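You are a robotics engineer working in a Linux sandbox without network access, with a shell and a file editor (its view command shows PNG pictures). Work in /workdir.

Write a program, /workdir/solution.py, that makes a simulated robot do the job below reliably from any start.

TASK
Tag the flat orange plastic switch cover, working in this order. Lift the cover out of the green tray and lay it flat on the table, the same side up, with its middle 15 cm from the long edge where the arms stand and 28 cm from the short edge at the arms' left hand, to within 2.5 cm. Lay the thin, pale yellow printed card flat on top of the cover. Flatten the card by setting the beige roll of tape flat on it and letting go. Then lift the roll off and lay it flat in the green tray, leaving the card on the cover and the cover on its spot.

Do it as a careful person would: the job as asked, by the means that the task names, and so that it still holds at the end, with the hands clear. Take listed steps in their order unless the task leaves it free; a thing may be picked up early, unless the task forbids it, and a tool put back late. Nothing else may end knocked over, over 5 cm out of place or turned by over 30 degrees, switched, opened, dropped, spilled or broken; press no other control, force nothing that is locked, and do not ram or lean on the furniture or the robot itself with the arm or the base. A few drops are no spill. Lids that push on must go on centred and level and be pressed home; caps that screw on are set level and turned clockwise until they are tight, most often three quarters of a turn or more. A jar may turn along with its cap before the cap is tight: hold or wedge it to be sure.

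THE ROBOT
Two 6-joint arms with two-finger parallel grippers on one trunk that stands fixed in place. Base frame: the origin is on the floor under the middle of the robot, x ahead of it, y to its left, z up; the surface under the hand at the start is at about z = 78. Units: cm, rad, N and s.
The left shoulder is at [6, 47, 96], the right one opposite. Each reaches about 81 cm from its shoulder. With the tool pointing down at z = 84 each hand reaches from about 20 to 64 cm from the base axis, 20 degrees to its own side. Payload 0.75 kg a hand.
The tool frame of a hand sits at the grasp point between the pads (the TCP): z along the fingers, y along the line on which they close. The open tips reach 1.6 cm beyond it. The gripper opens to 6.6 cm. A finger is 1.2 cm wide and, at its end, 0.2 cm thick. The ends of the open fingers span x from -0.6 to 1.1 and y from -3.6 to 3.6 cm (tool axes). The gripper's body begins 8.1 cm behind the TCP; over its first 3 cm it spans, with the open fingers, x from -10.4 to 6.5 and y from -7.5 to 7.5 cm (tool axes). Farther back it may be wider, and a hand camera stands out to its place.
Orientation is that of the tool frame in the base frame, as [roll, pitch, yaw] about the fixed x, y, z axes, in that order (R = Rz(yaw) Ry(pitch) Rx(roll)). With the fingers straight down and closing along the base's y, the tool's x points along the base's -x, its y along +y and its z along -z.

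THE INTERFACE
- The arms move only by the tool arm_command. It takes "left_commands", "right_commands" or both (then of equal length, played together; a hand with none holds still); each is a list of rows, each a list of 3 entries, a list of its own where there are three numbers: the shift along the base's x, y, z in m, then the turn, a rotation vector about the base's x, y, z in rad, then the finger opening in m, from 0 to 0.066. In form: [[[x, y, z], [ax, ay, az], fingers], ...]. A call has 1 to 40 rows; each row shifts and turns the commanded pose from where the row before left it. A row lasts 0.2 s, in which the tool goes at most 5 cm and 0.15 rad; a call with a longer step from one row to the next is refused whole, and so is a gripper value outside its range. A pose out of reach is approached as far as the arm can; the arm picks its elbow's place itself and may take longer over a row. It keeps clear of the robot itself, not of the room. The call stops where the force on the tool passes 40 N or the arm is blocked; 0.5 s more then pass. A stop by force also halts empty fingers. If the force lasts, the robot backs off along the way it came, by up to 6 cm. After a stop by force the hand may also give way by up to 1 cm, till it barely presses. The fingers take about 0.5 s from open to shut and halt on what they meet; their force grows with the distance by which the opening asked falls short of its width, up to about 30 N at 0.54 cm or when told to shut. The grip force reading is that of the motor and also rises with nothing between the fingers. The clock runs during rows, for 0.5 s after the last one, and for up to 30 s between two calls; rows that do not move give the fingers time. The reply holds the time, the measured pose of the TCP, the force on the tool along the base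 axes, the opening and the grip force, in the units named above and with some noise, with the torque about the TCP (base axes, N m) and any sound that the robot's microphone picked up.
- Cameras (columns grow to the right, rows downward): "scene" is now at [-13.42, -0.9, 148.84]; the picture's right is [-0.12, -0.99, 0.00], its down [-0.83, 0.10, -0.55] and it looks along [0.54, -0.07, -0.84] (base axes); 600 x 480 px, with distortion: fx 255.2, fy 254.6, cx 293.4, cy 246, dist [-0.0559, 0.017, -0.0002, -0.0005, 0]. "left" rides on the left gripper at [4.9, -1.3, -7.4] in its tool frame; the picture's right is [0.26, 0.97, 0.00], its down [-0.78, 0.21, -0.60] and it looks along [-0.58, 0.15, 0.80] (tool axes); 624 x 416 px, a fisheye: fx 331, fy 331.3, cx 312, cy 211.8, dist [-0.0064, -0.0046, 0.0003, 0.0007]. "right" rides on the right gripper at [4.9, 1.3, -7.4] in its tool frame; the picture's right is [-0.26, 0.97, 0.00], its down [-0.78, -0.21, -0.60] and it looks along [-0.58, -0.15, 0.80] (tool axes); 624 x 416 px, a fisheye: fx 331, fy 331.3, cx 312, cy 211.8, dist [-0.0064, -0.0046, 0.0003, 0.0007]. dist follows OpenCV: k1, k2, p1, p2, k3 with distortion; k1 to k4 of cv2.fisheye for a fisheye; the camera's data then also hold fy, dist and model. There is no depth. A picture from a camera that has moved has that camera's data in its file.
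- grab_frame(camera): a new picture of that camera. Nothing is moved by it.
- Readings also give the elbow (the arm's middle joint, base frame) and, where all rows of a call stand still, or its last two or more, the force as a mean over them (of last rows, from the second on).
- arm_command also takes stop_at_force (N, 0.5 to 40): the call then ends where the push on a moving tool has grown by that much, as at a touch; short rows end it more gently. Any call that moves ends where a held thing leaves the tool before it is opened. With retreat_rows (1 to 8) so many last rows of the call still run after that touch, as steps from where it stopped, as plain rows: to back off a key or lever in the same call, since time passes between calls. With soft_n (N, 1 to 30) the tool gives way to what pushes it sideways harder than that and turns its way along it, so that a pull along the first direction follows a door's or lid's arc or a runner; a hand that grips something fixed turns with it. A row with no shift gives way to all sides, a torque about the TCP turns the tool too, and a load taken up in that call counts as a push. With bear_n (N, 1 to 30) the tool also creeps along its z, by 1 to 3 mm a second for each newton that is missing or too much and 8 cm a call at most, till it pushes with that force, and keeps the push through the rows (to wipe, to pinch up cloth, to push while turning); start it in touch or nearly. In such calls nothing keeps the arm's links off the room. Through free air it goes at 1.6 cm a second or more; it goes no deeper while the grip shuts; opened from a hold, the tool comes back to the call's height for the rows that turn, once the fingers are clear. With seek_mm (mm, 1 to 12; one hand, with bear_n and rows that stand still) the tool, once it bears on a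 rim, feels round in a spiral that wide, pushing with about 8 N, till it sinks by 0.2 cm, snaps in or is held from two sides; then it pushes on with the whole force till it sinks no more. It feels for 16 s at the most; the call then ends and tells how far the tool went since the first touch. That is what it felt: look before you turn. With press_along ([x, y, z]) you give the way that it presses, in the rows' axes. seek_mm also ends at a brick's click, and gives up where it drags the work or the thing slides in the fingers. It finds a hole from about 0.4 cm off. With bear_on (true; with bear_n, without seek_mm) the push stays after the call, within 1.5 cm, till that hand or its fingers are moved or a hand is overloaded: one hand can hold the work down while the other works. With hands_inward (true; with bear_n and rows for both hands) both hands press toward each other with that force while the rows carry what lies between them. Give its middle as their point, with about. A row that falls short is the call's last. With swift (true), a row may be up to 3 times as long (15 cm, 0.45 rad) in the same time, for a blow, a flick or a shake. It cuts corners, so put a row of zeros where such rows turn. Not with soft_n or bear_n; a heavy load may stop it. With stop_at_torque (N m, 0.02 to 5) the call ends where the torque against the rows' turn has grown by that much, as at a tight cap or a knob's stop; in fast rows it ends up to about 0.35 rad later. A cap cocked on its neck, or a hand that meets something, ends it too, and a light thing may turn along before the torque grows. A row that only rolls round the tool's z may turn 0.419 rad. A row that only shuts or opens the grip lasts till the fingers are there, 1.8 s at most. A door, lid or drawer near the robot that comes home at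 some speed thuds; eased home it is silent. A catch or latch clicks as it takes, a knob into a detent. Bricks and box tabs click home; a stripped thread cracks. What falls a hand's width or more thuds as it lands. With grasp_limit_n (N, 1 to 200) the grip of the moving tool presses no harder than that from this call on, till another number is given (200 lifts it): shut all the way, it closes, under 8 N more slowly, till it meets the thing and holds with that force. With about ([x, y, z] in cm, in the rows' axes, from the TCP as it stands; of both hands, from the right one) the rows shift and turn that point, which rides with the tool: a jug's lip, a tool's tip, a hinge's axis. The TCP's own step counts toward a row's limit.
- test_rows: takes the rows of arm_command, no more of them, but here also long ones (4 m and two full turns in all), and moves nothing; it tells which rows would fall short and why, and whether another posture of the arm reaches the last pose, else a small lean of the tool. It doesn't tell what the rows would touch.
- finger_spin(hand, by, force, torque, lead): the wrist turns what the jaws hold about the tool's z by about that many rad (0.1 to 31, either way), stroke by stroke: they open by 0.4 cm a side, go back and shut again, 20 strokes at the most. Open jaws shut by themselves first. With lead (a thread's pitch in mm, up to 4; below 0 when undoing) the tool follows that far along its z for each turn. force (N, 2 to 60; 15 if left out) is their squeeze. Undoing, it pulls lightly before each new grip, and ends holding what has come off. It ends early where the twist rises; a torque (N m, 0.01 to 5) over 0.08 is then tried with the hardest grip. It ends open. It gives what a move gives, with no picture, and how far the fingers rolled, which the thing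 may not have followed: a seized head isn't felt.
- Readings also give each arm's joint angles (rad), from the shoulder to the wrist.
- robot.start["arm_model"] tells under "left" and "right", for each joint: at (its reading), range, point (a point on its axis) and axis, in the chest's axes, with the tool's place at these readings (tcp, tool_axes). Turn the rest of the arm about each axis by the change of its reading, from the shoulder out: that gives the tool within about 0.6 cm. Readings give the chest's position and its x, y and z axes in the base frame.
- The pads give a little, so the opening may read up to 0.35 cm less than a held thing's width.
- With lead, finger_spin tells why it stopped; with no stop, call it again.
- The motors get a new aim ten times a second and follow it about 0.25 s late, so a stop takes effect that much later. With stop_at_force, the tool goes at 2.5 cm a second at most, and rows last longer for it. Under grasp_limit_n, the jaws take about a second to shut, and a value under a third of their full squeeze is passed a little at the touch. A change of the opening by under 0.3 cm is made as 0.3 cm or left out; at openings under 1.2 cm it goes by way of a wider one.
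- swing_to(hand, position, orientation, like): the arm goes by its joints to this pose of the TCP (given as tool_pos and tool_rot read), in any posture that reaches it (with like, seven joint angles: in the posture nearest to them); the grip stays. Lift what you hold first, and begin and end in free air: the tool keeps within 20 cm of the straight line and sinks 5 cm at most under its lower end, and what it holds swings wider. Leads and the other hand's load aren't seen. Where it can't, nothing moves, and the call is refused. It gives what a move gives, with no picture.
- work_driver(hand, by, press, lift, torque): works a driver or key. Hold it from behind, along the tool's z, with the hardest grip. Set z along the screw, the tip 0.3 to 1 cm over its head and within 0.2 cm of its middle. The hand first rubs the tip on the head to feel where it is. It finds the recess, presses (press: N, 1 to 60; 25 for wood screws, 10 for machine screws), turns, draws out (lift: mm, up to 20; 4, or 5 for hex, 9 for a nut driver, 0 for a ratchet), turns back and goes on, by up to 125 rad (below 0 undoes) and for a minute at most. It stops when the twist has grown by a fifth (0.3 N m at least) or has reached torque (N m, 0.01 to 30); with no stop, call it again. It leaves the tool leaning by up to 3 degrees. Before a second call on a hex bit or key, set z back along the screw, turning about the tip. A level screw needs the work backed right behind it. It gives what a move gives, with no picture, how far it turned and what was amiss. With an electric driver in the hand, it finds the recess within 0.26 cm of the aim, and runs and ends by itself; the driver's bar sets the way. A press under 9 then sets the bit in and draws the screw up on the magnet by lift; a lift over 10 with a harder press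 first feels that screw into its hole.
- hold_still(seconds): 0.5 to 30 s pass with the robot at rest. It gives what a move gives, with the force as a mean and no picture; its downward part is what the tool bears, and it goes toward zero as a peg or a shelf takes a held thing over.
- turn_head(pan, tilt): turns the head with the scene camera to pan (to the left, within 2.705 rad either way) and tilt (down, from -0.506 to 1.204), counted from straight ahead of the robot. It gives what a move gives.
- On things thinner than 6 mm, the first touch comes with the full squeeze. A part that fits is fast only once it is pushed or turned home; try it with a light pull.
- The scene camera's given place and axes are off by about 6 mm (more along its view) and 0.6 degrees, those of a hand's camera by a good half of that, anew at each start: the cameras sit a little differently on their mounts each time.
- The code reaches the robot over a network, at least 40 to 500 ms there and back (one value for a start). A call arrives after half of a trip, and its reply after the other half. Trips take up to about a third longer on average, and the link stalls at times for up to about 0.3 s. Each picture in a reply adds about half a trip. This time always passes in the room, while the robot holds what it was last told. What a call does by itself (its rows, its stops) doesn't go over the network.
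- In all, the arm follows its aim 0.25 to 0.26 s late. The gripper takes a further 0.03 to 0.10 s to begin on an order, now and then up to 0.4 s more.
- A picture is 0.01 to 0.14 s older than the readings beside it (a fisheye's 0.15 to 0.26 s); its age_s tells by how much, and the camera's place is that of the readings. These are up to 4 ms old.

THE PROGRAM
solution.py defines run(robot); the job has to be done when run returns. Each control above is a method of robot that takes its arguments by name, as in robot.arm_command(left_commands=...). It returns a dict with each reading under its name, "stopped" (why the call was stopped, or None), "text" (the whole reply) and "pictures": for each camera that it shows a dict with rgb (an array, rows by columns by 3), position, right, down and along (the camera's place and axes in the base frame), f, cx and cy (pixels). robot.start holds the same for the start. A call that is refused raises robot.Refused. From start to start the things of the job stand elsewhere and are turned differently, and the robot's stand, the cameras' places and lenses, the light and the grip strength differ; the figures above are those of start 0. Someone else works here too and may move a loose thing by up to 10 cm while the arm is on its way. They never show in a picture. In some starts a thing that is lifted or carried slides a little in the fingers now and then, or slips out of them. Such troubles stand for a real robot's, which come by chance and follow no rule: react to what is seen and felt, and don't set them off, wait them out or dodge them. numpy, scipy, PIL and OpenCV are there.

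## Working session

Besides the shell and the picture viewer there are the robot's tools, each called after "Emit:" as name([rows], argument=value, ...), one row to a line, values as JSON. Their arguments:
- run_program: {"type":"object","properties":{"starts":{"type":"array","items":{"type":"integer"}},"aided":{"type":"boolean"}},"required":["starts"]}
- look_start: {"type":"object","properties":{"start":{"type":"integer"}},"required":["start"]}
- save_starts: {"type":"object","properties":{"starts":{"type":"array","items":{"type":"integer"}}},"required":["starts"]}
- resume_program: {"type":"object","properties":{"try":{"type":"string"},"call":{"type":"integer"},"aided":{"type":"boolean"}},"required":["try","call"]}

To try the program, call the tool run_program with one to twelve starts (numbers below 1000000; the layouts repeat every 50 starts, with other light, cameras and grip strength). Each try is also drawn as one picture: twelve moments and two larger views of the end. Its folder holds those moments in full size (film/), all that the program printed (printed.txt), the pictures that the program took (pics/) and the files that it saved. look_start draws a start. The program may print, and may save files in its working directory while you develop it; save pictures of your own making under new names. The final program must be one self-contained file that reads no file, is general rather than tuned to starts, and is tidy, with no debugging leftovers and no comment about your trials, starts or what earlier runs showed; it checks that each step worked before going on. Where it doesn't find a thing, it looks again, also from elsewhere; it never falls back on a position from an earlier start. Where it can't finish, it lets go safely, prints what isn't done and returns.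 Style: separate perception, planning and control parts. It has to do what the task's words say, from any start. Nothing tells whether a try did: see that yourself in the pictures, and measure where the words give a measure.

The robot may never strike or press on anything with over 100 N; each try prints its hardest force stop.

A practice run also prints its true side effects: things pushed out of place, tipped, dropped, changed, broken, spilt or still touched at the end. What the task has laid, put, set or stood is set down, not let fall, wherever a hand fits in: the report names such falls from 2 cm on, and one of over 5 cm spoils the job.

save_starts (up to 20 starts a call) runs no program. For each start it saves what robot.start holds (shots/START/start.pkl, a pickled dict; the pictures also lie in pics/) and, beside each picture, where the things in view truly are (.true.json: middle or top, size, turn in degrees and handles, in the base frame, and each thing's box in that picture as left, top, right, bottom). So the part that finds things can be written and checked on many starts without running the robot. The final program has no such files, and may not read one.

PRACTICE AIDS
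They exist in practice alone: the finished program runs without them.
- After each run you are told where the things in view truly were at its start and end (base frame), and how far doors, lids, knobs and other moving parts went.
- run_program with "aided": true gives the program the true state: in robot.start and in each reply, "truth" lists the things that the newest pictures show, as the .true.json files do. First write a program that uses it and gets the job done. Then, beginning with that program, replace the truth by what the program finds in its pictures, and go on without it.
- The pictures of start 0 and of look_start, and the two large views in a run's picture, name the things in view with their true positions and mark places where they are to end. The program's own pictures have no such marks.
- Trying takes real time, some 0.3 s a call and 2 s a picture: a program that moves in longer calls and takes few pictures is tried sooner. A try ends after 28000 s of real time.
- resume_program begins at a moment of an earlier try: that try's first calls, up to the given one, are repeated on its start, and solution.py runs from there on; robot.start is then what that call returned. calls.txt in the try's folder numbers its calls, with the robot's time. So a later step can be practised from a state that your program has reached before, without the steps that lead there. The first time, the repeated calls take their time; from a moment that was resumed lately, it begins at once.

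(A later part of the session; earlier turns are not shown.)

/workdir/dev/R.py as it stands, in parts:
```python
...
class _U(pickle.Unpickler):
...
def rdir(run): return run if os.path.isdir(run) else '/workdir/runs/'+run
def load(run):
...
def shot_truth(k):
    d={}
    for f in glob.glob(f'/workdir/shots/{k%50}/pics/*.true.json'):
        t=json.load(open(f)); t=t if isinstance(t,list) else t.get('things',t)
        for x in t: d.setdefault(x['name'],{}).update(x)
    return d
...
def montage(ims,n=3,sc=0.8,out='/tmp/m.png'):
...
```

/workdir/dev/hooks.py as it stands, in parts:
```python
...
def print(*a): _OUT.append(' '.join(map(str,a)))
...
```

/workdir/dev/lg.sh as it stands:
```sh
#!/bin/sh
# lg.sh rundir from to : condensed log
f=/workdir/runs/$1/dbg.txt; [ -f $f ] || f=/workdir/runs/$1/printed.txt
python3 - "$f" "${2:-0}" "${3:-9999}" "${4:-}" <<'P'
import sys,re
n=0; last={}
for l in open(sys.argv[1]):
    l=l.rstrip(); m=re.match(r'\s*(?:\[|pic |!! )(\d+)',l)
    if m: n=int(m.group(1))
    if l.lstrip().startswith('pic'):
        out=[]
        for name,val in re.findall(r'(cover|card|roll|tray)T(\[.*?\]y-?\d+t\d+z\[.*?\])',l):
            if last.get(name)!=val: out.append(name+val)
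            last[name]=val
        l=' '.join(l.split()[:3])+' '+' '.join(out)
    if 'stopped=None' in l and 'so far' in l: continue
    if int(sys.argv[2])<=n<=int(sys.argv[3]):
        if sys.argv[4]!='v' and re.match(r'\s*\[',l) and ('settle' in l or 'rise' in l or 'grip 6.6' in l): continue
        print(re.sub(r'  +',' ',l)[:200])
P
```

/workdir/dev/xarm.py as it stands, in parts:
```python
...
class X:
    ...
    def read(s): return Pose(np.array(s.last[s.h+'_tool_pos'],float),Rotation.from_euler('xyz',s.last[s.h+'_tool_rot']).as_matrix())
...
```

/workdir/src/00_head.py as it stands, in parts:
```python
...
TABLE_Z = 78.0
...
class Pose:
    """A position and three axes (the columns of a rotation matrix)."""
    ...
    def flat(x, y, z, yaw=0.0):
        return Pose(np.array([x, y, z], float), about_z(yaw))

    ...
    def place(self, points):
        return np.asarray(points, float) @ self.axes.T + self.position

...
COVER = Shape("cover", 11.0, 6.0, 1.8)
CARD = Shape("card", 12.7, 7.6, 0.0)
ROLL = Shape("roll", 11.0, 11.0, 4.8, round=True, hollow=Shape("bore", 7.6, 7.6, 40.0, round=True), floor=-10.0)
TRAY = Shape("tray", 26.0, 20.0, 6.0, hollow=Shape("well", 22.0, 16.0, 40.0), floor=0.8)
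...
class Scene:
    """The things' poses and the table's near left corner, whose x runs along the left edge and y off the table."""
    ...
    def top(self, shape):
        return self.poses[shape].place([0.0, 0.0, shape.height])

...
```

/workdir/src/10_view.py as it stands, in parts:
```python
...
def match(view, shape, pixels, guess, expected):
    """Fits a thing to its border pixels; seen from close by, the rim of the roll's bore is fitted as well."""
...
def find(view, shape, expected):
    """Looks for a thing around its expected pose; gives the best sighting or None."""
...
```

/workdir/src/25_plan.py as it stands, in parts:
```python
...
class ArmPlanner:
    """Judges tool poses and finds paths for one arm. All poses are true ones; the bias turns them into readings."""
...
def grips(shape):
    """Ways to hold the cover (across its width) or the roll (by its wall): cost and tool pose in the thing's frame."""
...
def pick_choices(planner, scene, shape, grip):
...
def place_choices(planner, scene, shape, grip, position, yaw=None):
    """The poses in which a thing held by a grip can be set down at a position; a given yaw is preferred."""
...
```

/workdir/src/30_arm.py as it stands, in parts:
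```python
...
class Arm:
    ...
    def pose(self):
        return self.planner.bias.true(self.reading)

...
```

View /workdir/runs/018_start13/film.png

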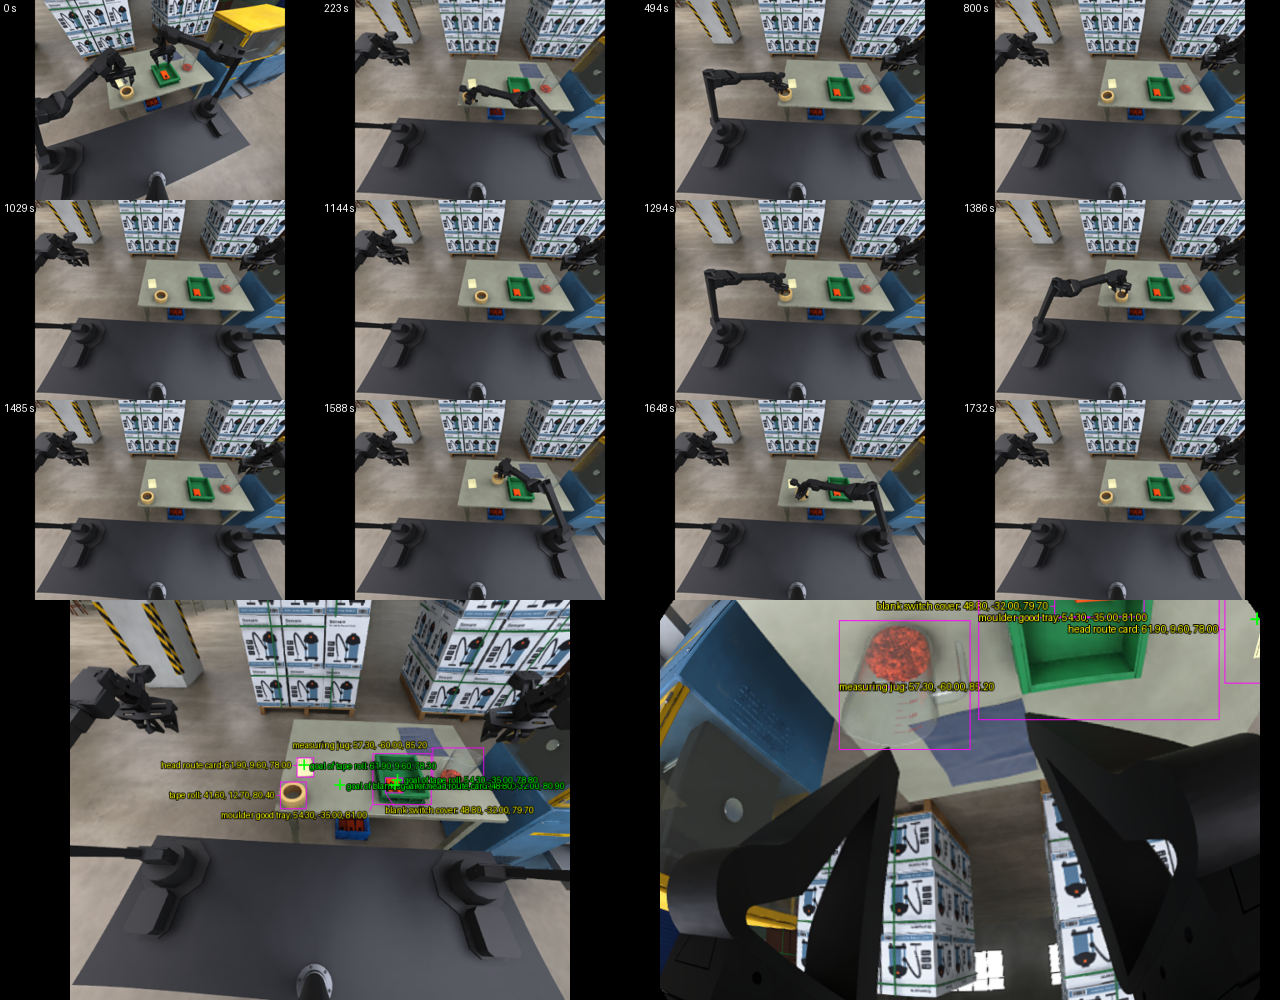

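```bash
cd /workdir; python3 dev/fr.py show 3 0.8 018_start12:62 >/dev/null; cp /tmp/m.png /tmp/a.png; python3 - <<'P'
exec(open('/workdir/dev/R.py').read().split("if __name__")[0])
P=load('018_start12'); print(sorted(k for k in P if 45<k<80))
ims=[('62',cv2.imread('/tmp/a.png')[:,:499])]+[(str(n),cv2.imread(P[n]['file'])) for n in (60,109) if n in P]
ims+=[(str(n),cv2.imread(P[n]['file'])) for n in sorted(P) if P[n]['camera']=='scene' and 45<n<80][:3]
montage(ims,3,0.8)
P
dev/lg.sh 018_start12 45 71 v | grep -v "^STEP\|^SURVEY" | cut -c1-150
```

```text
[47, 52, 53, 55, 60, 62, 74, 77, 78]
pic 47 scene card[63.9, 21.8, 78.0]y45t0z[78.0, 78.0]
PINCH az-50 dip8 grip[4.77 3.62 0. ] cost7.6
DRAG 8.6 (array([-4.32, -0.09, 0. ]), np.float64(22.0))
 [48 t81] l at[ 40.19 48.15 115. ] w6.60 grip 6.6 0.0
 [51 t89] l at[52.95 31.42 85.95] w6.60 swing_to err[-1.6 -0.06 0.9 ][0.4 1.1 2.3] q [ 0.03 0.62 2.13 -0.89 -1.16 1.88]
pic 52 left 
 locate card exp [64.64 22.12 78. ]y45 -> [62.38 19.9 78. ]y45 lean[-1.8 1.8 5.4] rise0.05 vis0.88 m1.00 odd0.5
pic 53 scene 
 inspect card rel [ 0.04 -0.19 0. ][-0. -0. 2.7] vis1.00 m0.98 odd0.0
 [54 t92] l at[53.04 28.14 79.94] w6.60 settle err[-0.22 0.02 -0.12][-0.3 0.2 0.1]
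pic 55 left 
 locate card exp [62.38 19.9 78. ]y45 -> [62.14 20.04 78. ]y45 lean[-1.3 2.1 5.5] rise0.03 vis1.00 m0.97 odd0.2
 [56 t94] l at[61.64 27.54 79.75] w6.60 settle err[-0.03 0.01 -0.3 ][0.3 0.5 0.1]
 [57 t96] l at[63.36 25.68 79.81] w6.60 settle err[ 0.08 0.06 -0.24][-0. -0.1 -0.1]
 [58 t97] l at[63.45 25.73 79.76] w1.44 take_card err[ 0.09 0.05 -0.05][-0.1 0.1 0.4]
 [59 t99] l at[63.43 25.75 79.63] w0.00 grip 0.0 18.3
pic 60 left card[64.1, 21.7, 79.5]y44t7z[79.0, 80.1]
 shows_card True
LAY az7 dip38 card[44.51 -2.83 79.8 ]y102 cover[45.25 -2.73 78. ]y-88 cost4.6
 [61 t105] l at[40.57 -3.66 90.59] w0.00 lay_card err[ 0.23 0.22 -0.8 ][ 2.3 -0.1 -0.3]
pic 62 left card[44.9, -7.1, 87.1]y103t41z[84.4, 89.9]
 locate cover exp [45.25 -2.73 78. ]y-88 -> [44.29 -3.54 78. ]y-88 lean[-3.7 1.7 2.5] rise-0.74 vis0.67 m1.00 odd1.2
LAY az0 dip38 card[43.29 -3.55 79.8 ]y95 cover[44.29 -3.54 78. ]y-88 cost4.5
 [63 t107] l at[40.89 1.02 87.23] w0.00 lay_card err[-0.12 0.03 -0.07][0.3 0.2 0. ]
 [64 t109] l at[40.94 1.01 85.58] w0.00 settle err[-0.07 0.02 0.48][-0.3 -0.1 -0.2]
 [65 t110] l at[41.01 1.18 84.89] w0.00 settle err[-0. 0.19 -0.21][ 0. 0.2 -0.1]
 [67 t114] l at[40.07 1.06 82.54] w0.00 lay_card err[0.38 0.09 0.72][-0.7 -0.7 0.6]
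 [68 t116] l at[41.37 0.77 83.27] w6.34 lay_card err[ 0.07 -0.22 0.93][-0.1 -1.2 -0.2]
 [70 t119] l at[38.68 0.75 83.33] w6.43 lay_card err[0.28 0.05 0.05][-0.5 0.2 0.2]
 [71 t121] l at[36.04 1.06 87.24] w6.60 lay_card err[-0.64 0.33 -2.09][1.6 1.4 0.3]
```

View /tmp/m.png

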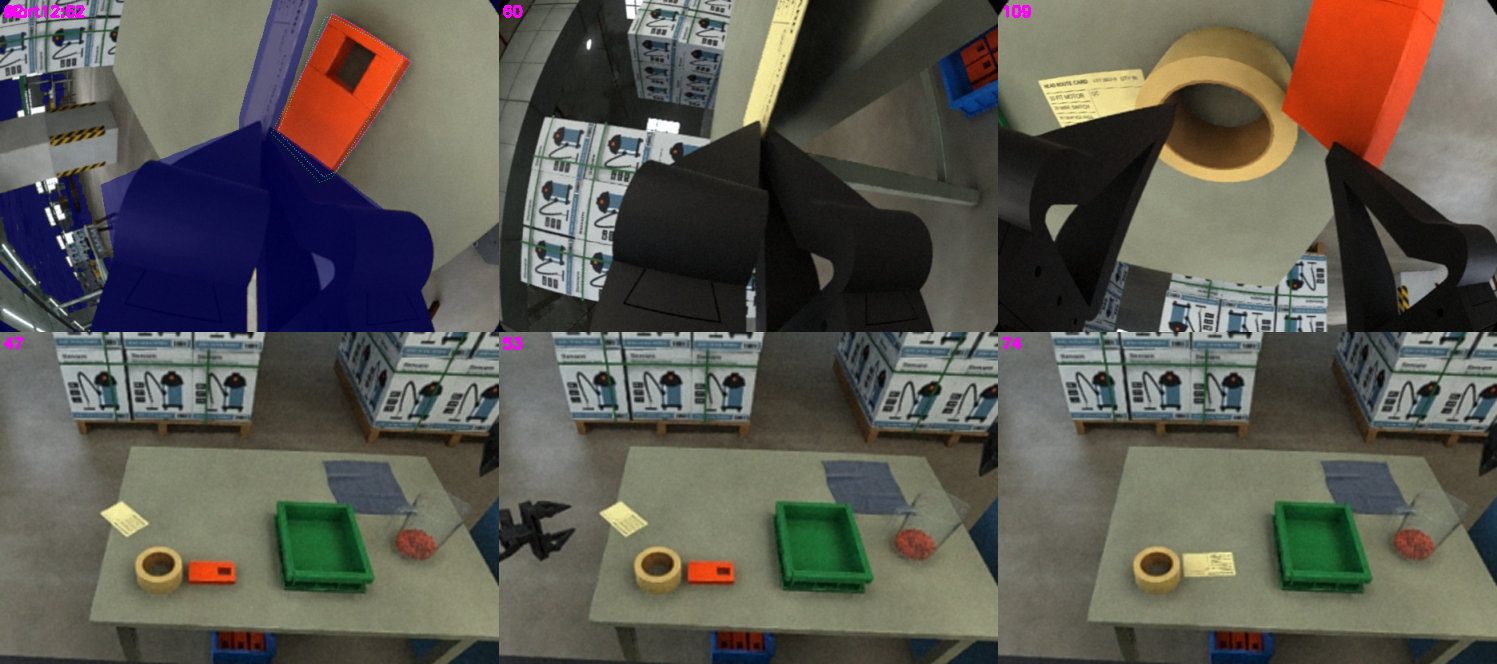

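```bash
cd /workdir; cat > dev/rel.py <<'P'
import pickle,numpy as np,glob,sys,re
for d in sorted(sum([glob.glob('/workdir/runs/'+a) for a in sys.argv[1:]],[])):
    L=pickle.load(open(d+'/log.pkl','rb')); T=open(d+'/dbg.txt').read()
    for i,(n,name,kw,r,p) in enumerate(L):
        if kw.get('grasp_limit_n')==2.0 and i+3<len(L):
            out=[]
            for n2,_,kw2,r2,_ in L[i+1:i+4]:
                m=re.search(r'\[%d t\d+\] l at\S*.*?\] w(\S+) \w+ err(\[.*?\])'%n2,T)
                if m: out.append(f"w{m.group(1)} e{np.array(m.group(2)[1:-1].split(),float).round(1)} F{np.round(r2['left_force']).astype(int)} g{r2['left_finger_force']:.0f}")
            lay=re.findall(r'LAY (az\S+ dip\d+)',T[:T.find('[%d t'%(n+1))])[-1]
            tr={}
            for _,_,_,r3,_ in L[:i]+[None]*0:
                for t in r3.get('truth',[]) or []:
                    if 'centre' in t: tr[t['name']]=t
            c0=tr.get('blank switch cover'); tr={}
            for _,nm,k3,r3,_ in L[i:]:
                for t in r3.get('truth',[]) or []:
                    if 'centre' in t: tr.setdefault(t['name'],t)
                if len({'blank switch cover','head route card'}&set(tr))==2: break
            c,k=tr.get('blank switch cover'),tr.get('head route card')
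            res=f"cover moved{(np.array(c['centre'])-c0['centre']).round(1)[:2]} card-cover{(np.array(k['centre'])-c['centre']).round(1)} dyaw{(k['yaw']-c['yaw']+90)%180-90:.0f}" if c and k and c0 else ''
            print(d.split('/')[-1],lay,' | '.join(out),res)
P
python3 dev/rel.py '015*' '017*' '018*' | sed 's/  */ /g'
```

```text
015_start4 az-15 dip32 w0.70 e[-0. -0. 0.1] F[ 0 -6 5] g3 | w6.60 e[-0.2 0.3 -0.6] F[-8 21 6] g0 cover moved[0. 0.] card-cover[-0.4 0.6 4.9] dyaw7
017_start3 az0 dip32 w0.75 e[-0.2 -0. 0.2] F[0 2 6] g4 | w6.58 e[-0.2 0.1 -0.4] F[-6 19 7] g0 cover moved[0. 0.] card-cover[-0.3 0. 4.8] dyaw12
017_start4 az-22 dip38 w0.91 e[-0. 0. 0.2] F[ 1 -4 5] g3 | w6.60 e[-0.3 -0. -0.4] F[-8 20 6] g0 cover moved[0. 0.] card-cover[0.6 0.2 5.2] dyaw3
017_start5 az0 dip32 w0.72 e[0.1 0.3 0. ] F[-2 5 5] g3 | w6.60 e[-0.2 -0.2 -0.1] F[-5 18 5] g0 cover moved[0. 0.] card-cover[ 0.2 -0.1 4.8] dyaw1
017_start7 az-16 dip38 w0.77 e[0.1 0.3 0.2] F[ 2 -3 4] g3 | w6.61 e[-0.2 0. -0.3] F[-9 14 5] g0 cover moved[-0.1 0.1] card-cover[ 1. -0.5 3.6] dyaw8
018_start10 az-15 dip38 w0.56 e[0.2 0.2 0.1] F[0 0 5] g4 | w6.57 e[-0.1 0. -0.3] F[-7 6 6] g0 cover moved[0. 0.] card-cover[1.3 0.8 3. ] dyaw28
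018_start11 az7 dip32 w0.51 e[0. 0.1 0.2] F[0 0 4] g4 | w6.60 e[-0.2 -0. -0.4] F[-6 18 5] g0 cover moved[0. 0.] card-cover[1. 0.3 4.3] dyaw-31
018_start12 az0 dip38 w0.00 e[0.4 0.1 0.7] F[ 2 -5 10] g19 | w6.34 e[ 0.1 -0.2 0.9] F[-9 16 17] g0 cover moved[0. 0.] card-cover[0.3 0.4 3.3] dyaw3
018_start8 az15 dip38 w0.70 e[ 0. 0.2 -0.1] F[ 2 -6 4] g4 | w6.59 e[-0.3 0.1 -0.4] F[-11 19 7] g0 cover moved[0. 0.] card-cover[1.4 1. 4.6] dyaw-33
018_start9 az7 dip38 w0.65 e[0.1 0.1 0.3] F[-1 4 5] g5 | w6.51 e[-0.4 -0. -0.1] F[-7 6 9] g0 cover moved[0. 0.] card-cover[ 0.5 -0.1 3.2] dyaw34
```

```bash
cd /workdir; python3 - <<'P'
import pickle,numpy as np
for run in ('018_start12','018_start11','018_start10','017_start7'):
  L=pickle.load(open(f'runs/{run}/log.pkl','rb'))
  i=next(i for i,x in enumerate(L) if x[2].get('grasp_limit_n')==2.0)
  print(run)
  for n,name,kw,r,p in L[i-2:i+2]:
    if name=='arm_command': print('  ',n,len(kw['left_commands']),r['time'],r['left_tool_pos'],r['left_gripper_width'],r['left_finger_force'],r['left_force'])
P
grep -n "^66\|^ *66" runs/018_start12/calls.txt | cut -c1-300
```

```text
018_start12
   64 6 109.2 [40.94, 1.01, 86.32] 0.0 17.9 [1.2, -4.9, 5.0]
   65 2 110.2 [41.01, 1.18, 85.63] 0.0 18.0 [-5.0, 9.4, 4.8]
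   66 2 111.3 [41.01, 1.19, 85.58] 0.0 18.5 [-5.0, 10.9, 4.2]
   67 9 113.8 [40.07, 1.06, 83.28] 0.0 18.7 [2.4, -4.6, 9.8]
018_start11
   76 6 129.7 [39.67, -1.19, 87.03] 0.0 30.6 [0.1, -4.1, 4.3]
   77 2 130.8 [39.65, -1.14, 86.63] 0.0 30.4 [-5.4, 14.6, 4.5]
   78 2 131.8 [39.65, -1.15, 86.63] 0.0 30.5 [-4.9, 13.0, 3.4]
   79 12 135.0 [38.15, -1.38, 82.0] 0.51 3.7 [0.5, -0.1, 4.5]
018_start10
   67 6 120.3 [47.69, 6.1, 85.94] 0.0 29.6 [-1.1, 0.7, 4.1]
   68 2 121.4 [47.61, 6.25, 85.24] 0.0 29.9 [-7.9, 11.7, 7.1]
   69 2 122.5 [47.63, 6.24, 85.25] 0.0 29.3 [-8.3, 11.0, 5.9]
   70 10 125.8 [46.68, 6.61, 82.2] 0.56 4.0 [0.0, 0.2, 4.7]
017_start7
   63 5 116.5 [43.52, 2.17, 88.38] 0.0 19.0 [1.6, -3.6, 4.7]
   64 4 118.2 [43.62, 2.34, 85.7] 0.0 19.0 [-1.5, -0.6, 4.8]
   65 2 119.5 [43.57, 2.38, 85.59] 0.0 19.5 [-1.7, 3.9, 3.7]
   66 11 122.5 [42.01, 3.08, 81.4] 0.77 3.2 [1.8, -3.2, 4.4]
66:66 111.3 s arm_command
660:660 1146.7 s turn_head
661:661 1146.9 s grab_frame
662:662 1151.4 s arm_command
663:663 1154.6 s arm_command
664:664 1154.8 s grab_frame
665:665 1155.4 s grab_frame
666:666 1157.5 s arm_command
667:667 1158.8 s arm_command
668:668 1158.9 s grab_frame
669:669 1161.1 s arm_command
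```

```bash
cd /workdir; cat > solution.py <<'P'
def run(robot):
    out=[]
    def c(tag,n,w,dz=0.0,**k):
        r=robot.arm_command(left_commands=[[[0,0,dz],[0,0,0],w]]*n,**k); out.append(f"{tag}:t{r['time']:.1f} w{r['left_gripper_width']} g{r['left_finger_force']}")
    c('lim2',3,0.0,grasp_limit_n=2); c('r',5,0.0); c('up',4,0.0,0.005); c('r',10,0.0); c('lim8',5,0.0,grasp_limit_n=8); c('lim2',8,0.0,0.001,grasp_limit_n=2)
    c('w.01',5,0.0001); c('w.05',5,0.0005); c('w0',5,0.0); c('lim200',3,0.0,grasp_limit_n=200); c('w.01',5,0.0001); c('w.1',5,0.001);c('w.2',5,0.002)
    robot.grab_frame(camera='left')
    print(' | '.join(out))
P
```

```text
(no output)
```

Emit:
resume_program(try="018_start12", call=58, aided=true)

```text
start 12: the program ran to its end; ended at 121 s after 14 calls; force stops 0; side effects: route card is still touched; route card doesn't lie flat; picture: runs/019_start12/film.png
truly, at the start (base frame, cm): blank switch cover middle [53.5, -30.0, 79.7], turned 0.0 degrees; moulder table top [50.0, -25.0, 78.0], turned 0.0 degrees; head route card middle [64.1, 17.6, 78.0], turned 45.0 degrees; tape roll middle [43.5, 9.9, 80.4], turned -110.0 degrees; moulder good tray top [53.5, -30.0, 78.8], turned 0.0 degrees; moulder good tray middle [53.5, -30.0, 81.0], turned 0.0 degrees
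truly, at the end (base frame, cm): blank switch cover middle [44.5, -2.8, 78.9], turned 92.0 degrees; moulder table top [50.0, -25.0, 78.0], turned 0.0 degrees; head route card middle [63.7, 21.7, 79.8], turned 43.0 degrees; tape roll middle [43.5, 9.9, 80.4], turned -110.0 degrees; moulder good tray top [53.5, -30.0, 78.8], turned 0.0 degrees; measuring jug middle [56.5, -55.0, 85.2], turned 90.0 degrees; moulder good tray middle [53.5, -30.0, 81.0], turned 0.0 degrees
lim2:t99.2 w0.0 g12.8 | r:t100.8 w0.0 g12.8 | up:t102.3 w0.0 g12.9 | r:t105.0 w0.0 g12.6 | lim8:t106.7 w0.0 g12.6 | lim2:t108.9 w0.0 g13.0 | w.01:t110.6 w0.0 g13.0 | w.05:t112.3 w0.0 g12.6 | w0:t114.0 w0.0 g12.9 | lim200:t115.2 w0.0 g13.1 | w.01:t116.9 w0.0 g12.8 | w.1:t118.6 w0.0 g12.8 | w.2:t120.3 w0.21 g0.2
```

```bash
cd /workdir; cat > solution.py <<'P'
def run(robot):
    out=[]
    def c(tag,n,w,dz=0.0,**k):
        r=robot.arm_command(left_commands=[[[0,0,dz],[0,0,0],w]]*n,**k); out.append(f"{tag}:z{r['left_tool_pos'][2]} w{r['left_gripper_width']} g{r['left_finger_force']} {r['stopped'] or ''}")
    def t():
        r=robot.grab_frame(camera='left'); out.append(str([(x['centre'],x['tilt']) for x in r['truth'] if 'card' in x['name']]))
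    for w in (0.0008,0.0005,0.0003,0.0001,0.00001):
        c('open',3,0.014); c(f'w{w*100}',4,w)
    c('open',3,0.014); c('w.01lim',6,0.0001,grasp_limit_n=2); c('r',5,0.0001)
    c('up',6,0.0001,0.01); t(); c('down',6,0.0001,-0.01); t(); c('down',3,0.0001,-0.005);t(); c('down',3,0.0001,-0.005); t(); c('up',8,0.0001,0.01); t(); c('r',8,0.0001)
    print(' | '.join(out))
P
```

```text
(no output)
```

Emit:
resume_program(try="018_start12", call=58, aided=true)

```text
start 12: the program ran to its end; ended at 131 s after 24 calls; force stops 0; side effects: route card is still touched; route card doesn't lie flat; picture: runs/020_start12/film.png
truly, at the start (base frame, cm): blank switch cover middle [53.5, -30.0, 79.7], turned 0.0 degrees; moulder table top [50.0, -25.0, 78.0], turned 0.0 degrees; head route card middle [64.1, 17.6, 78.0], turned 45.0 degrees; tape roll middle [43.5, 9.9, 80.4], turned -110.0 degrees; moulder good tray top [53.5, -30.0, 78.8], turned 0.0 degrees; moulder good tray middle [53.5, -30.0, 81.0], turned 0.0 degrees
truly, at the end (base frame, cm): blank switch cover middle [44.5, -2.8, 78.9], turned 92.0 degrees; moulder table top [50.0, -25.0, 78.0], turned 0.0 degrees; head route card middle [64.0, 21.3, 82.4], turned 45.0 degrees; tape roll middle [43.5, 9.9, 80.4], turned -110.0 degrees; moulder good tray top [53.5, -30.0, 78.8], turned 0.0 degrees; measuring jug middle [56.5, -55.0, 85.2], turned 90.0 degrees; moulder good tray middle [53.5, -30.0, 81.0], turned 0.0 degrees
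open:z79.71 w1.44 g0.1  | w0.08:z79.59 w0.0 g18.1  | open:z79.59 w1.4 g0.1  | w0.05:z79.59 w0.0 g20.2  | open:z79.58 w1.4 g0.1  | w0.03:z79.57 w0.0 g19.9  | open:z79.56 w1.4 g0.2  | w0.01:z79.55 w0.0 g20.3  | open:z79.53 w1.4 g0.0  | w0.001:z79.52 w0.0 g20.2  | open:z79.51 w1.4 g0.0  | w.01lim:z79.43 w0.0 g7.8  | r:z79.41 w0.0 g7.8  | up:z83.43 w0.0 g7.6  | [([64.0, 21.3, 83.5], 8)] | down:z79.55 w0.0 g7.6  | [([64.2, 21.4, 79.5], 7)] | down:z78.31 w0.01 g7.8  | [([64.3, 21.4, 78.3], 4)] | down:z77.69 w0.11 g10.3  | [([64.6, 21.3, 78.2], 3)] | up:z82.39 w0.0 g7.4  | [([64.0, 21.3, 82.3], 8)] | r:z82.38 w0.0 g7.7
```

```bash
cd /workdir; cat > dev/sc.py <<'P'
exec(open('/workdir/dev/R.py').read().split("if __name__")[0])
def start_of(k): return pickle.load(open(f'/workdir/shots/{k%50}/start.pkl','rb'))
def planners_of(k): s=start_of(k); return [ArmPlanner(s,x) for x in ('left','right')]
def scenes(run):
    out=[];n=0
    for l in open(rdir(run)+'/dbg.txt'):
        m=re.match(r'\s*pic (\d+)',l)
        if m: n=int(m.group(1))
        if l.startswith('SURVEY'):
            P={a:Pose.flat(*map(float,b.split()),np.radians(float(c))) for a,b,c in re.findall(r'(\w+) ?\[(.*?)\]y(-?\d+)',l)}
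            c=P.pop('corner'); out.append((n,Scene(c,{s:c@P[s.name] for s in (TRAY,COVER,CARD,ROLL)})))
    return out
def truth_scene(k):
    t=shot_truth(k); top=t['moulder table']['top']; sc=Scene(Pose.flat(top[0]-20,top[1]+50,TABLE_Z),{})
    for name,s in (('moulder good tray',TRAY),('blank switch cover',COVER),('head route card',CARD),('tape roll',ROLL)):
        c=t[name]['centre']; sc.poses[s]=Pose.flat(c[0],c[1],TABLE_Z+(0.8 if s is COVER else 0),np.radians(t[name]['yaw']))
    return sc
P
python3 - <<'P'
exec(open('/workdir/dev/sc.py').read())
rows=[]
for d in sorted(glob.glob('/workdir/runs/01[0278]_*')):
    for n,name,kw,r,p in _U(open(d+'/log.pkl','rb')).load():
        if name=='arm_command' and 'bear_n' not in kw:
            s='left' if 'left_commands' in kw else 'right'
            if r[s+'_tool_pos'][2]>83.5: rows.append((r[s+'_joint angles'][3],np.linalg.norm(r[s+'_force']),bool(r['stopped'] and 'force' in r['stopped'])))
a=np.array(rows)
for lo,hi in ((0,.75),(.75,.85),(.85,.95),(.95,1.05),(1.05,1.2),(1.2,1.5),(1.5,3)):
    m=(a[:,0]>=lo)&(a[:,0]<hi)
    if m.any(): print(lo,hi,m.sum(),np.percentile(a[m,1],[50,90,100]).round(),a[m,2].sum())
n,sc=scenes('018_start8')[-1]; PL=planners_of(8); well=sc.poses[TRAY].place([0,0,.8]); print(sc.poses[ROLL].position,well,PL[0].model.crank)
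for pl in PL:
    for g in grips(ROLL):
        pk=[c.cost for c in pick_choices(pl,sc,ROLL,g.pose)]; pc=[c.cost for c in place_choices(pl,sc,ROLL,g.pose,well)]
        if np.isfinite(pk).any(): print(pl.side,np.degrees(np.arccos(-g.pose.axes[2,2])).round(),np.isfinite(pk).sum(),np.min(pk).round(1),np.isfinite(pc).sum(),np.min(pc).round(1))
P
```

```text
0 0.75 76 [17. 37. 39.] 9.0
0.75 0.85 37 [19. 34. 36.] 0.0
0.85 0.95 107 [24. 33. 37.] 0.0
0.95 1.05 170 [22. 30. 36.] 0.0
1.05 1.2 251 [22. 27. 32.] 0.0
1.2 1.5 211 [19. 23. 28.] 0.0
1.5 3 897 [13. 18. 22.] 0.0
[50.38  3.56 79.8 ] [ 50.39 -29.88  78.8 ] 0.19577536555272582
left 10.0 3 2.1 0 inf
left 10.0 3 2.1 0 inf
left 20.0 6 1.5 0 inf
left 20.0 6 1.5 0 inf
left 20.0 4 2.5 0 inf
left 20.0 4 2.5 0 inf
left 28.0 7 2.3 0 inf
left 28.0 7 2.3 0 inf
right 28.0 4 3.8 0 inf
right 28.0 3 3.7 0 inf
```

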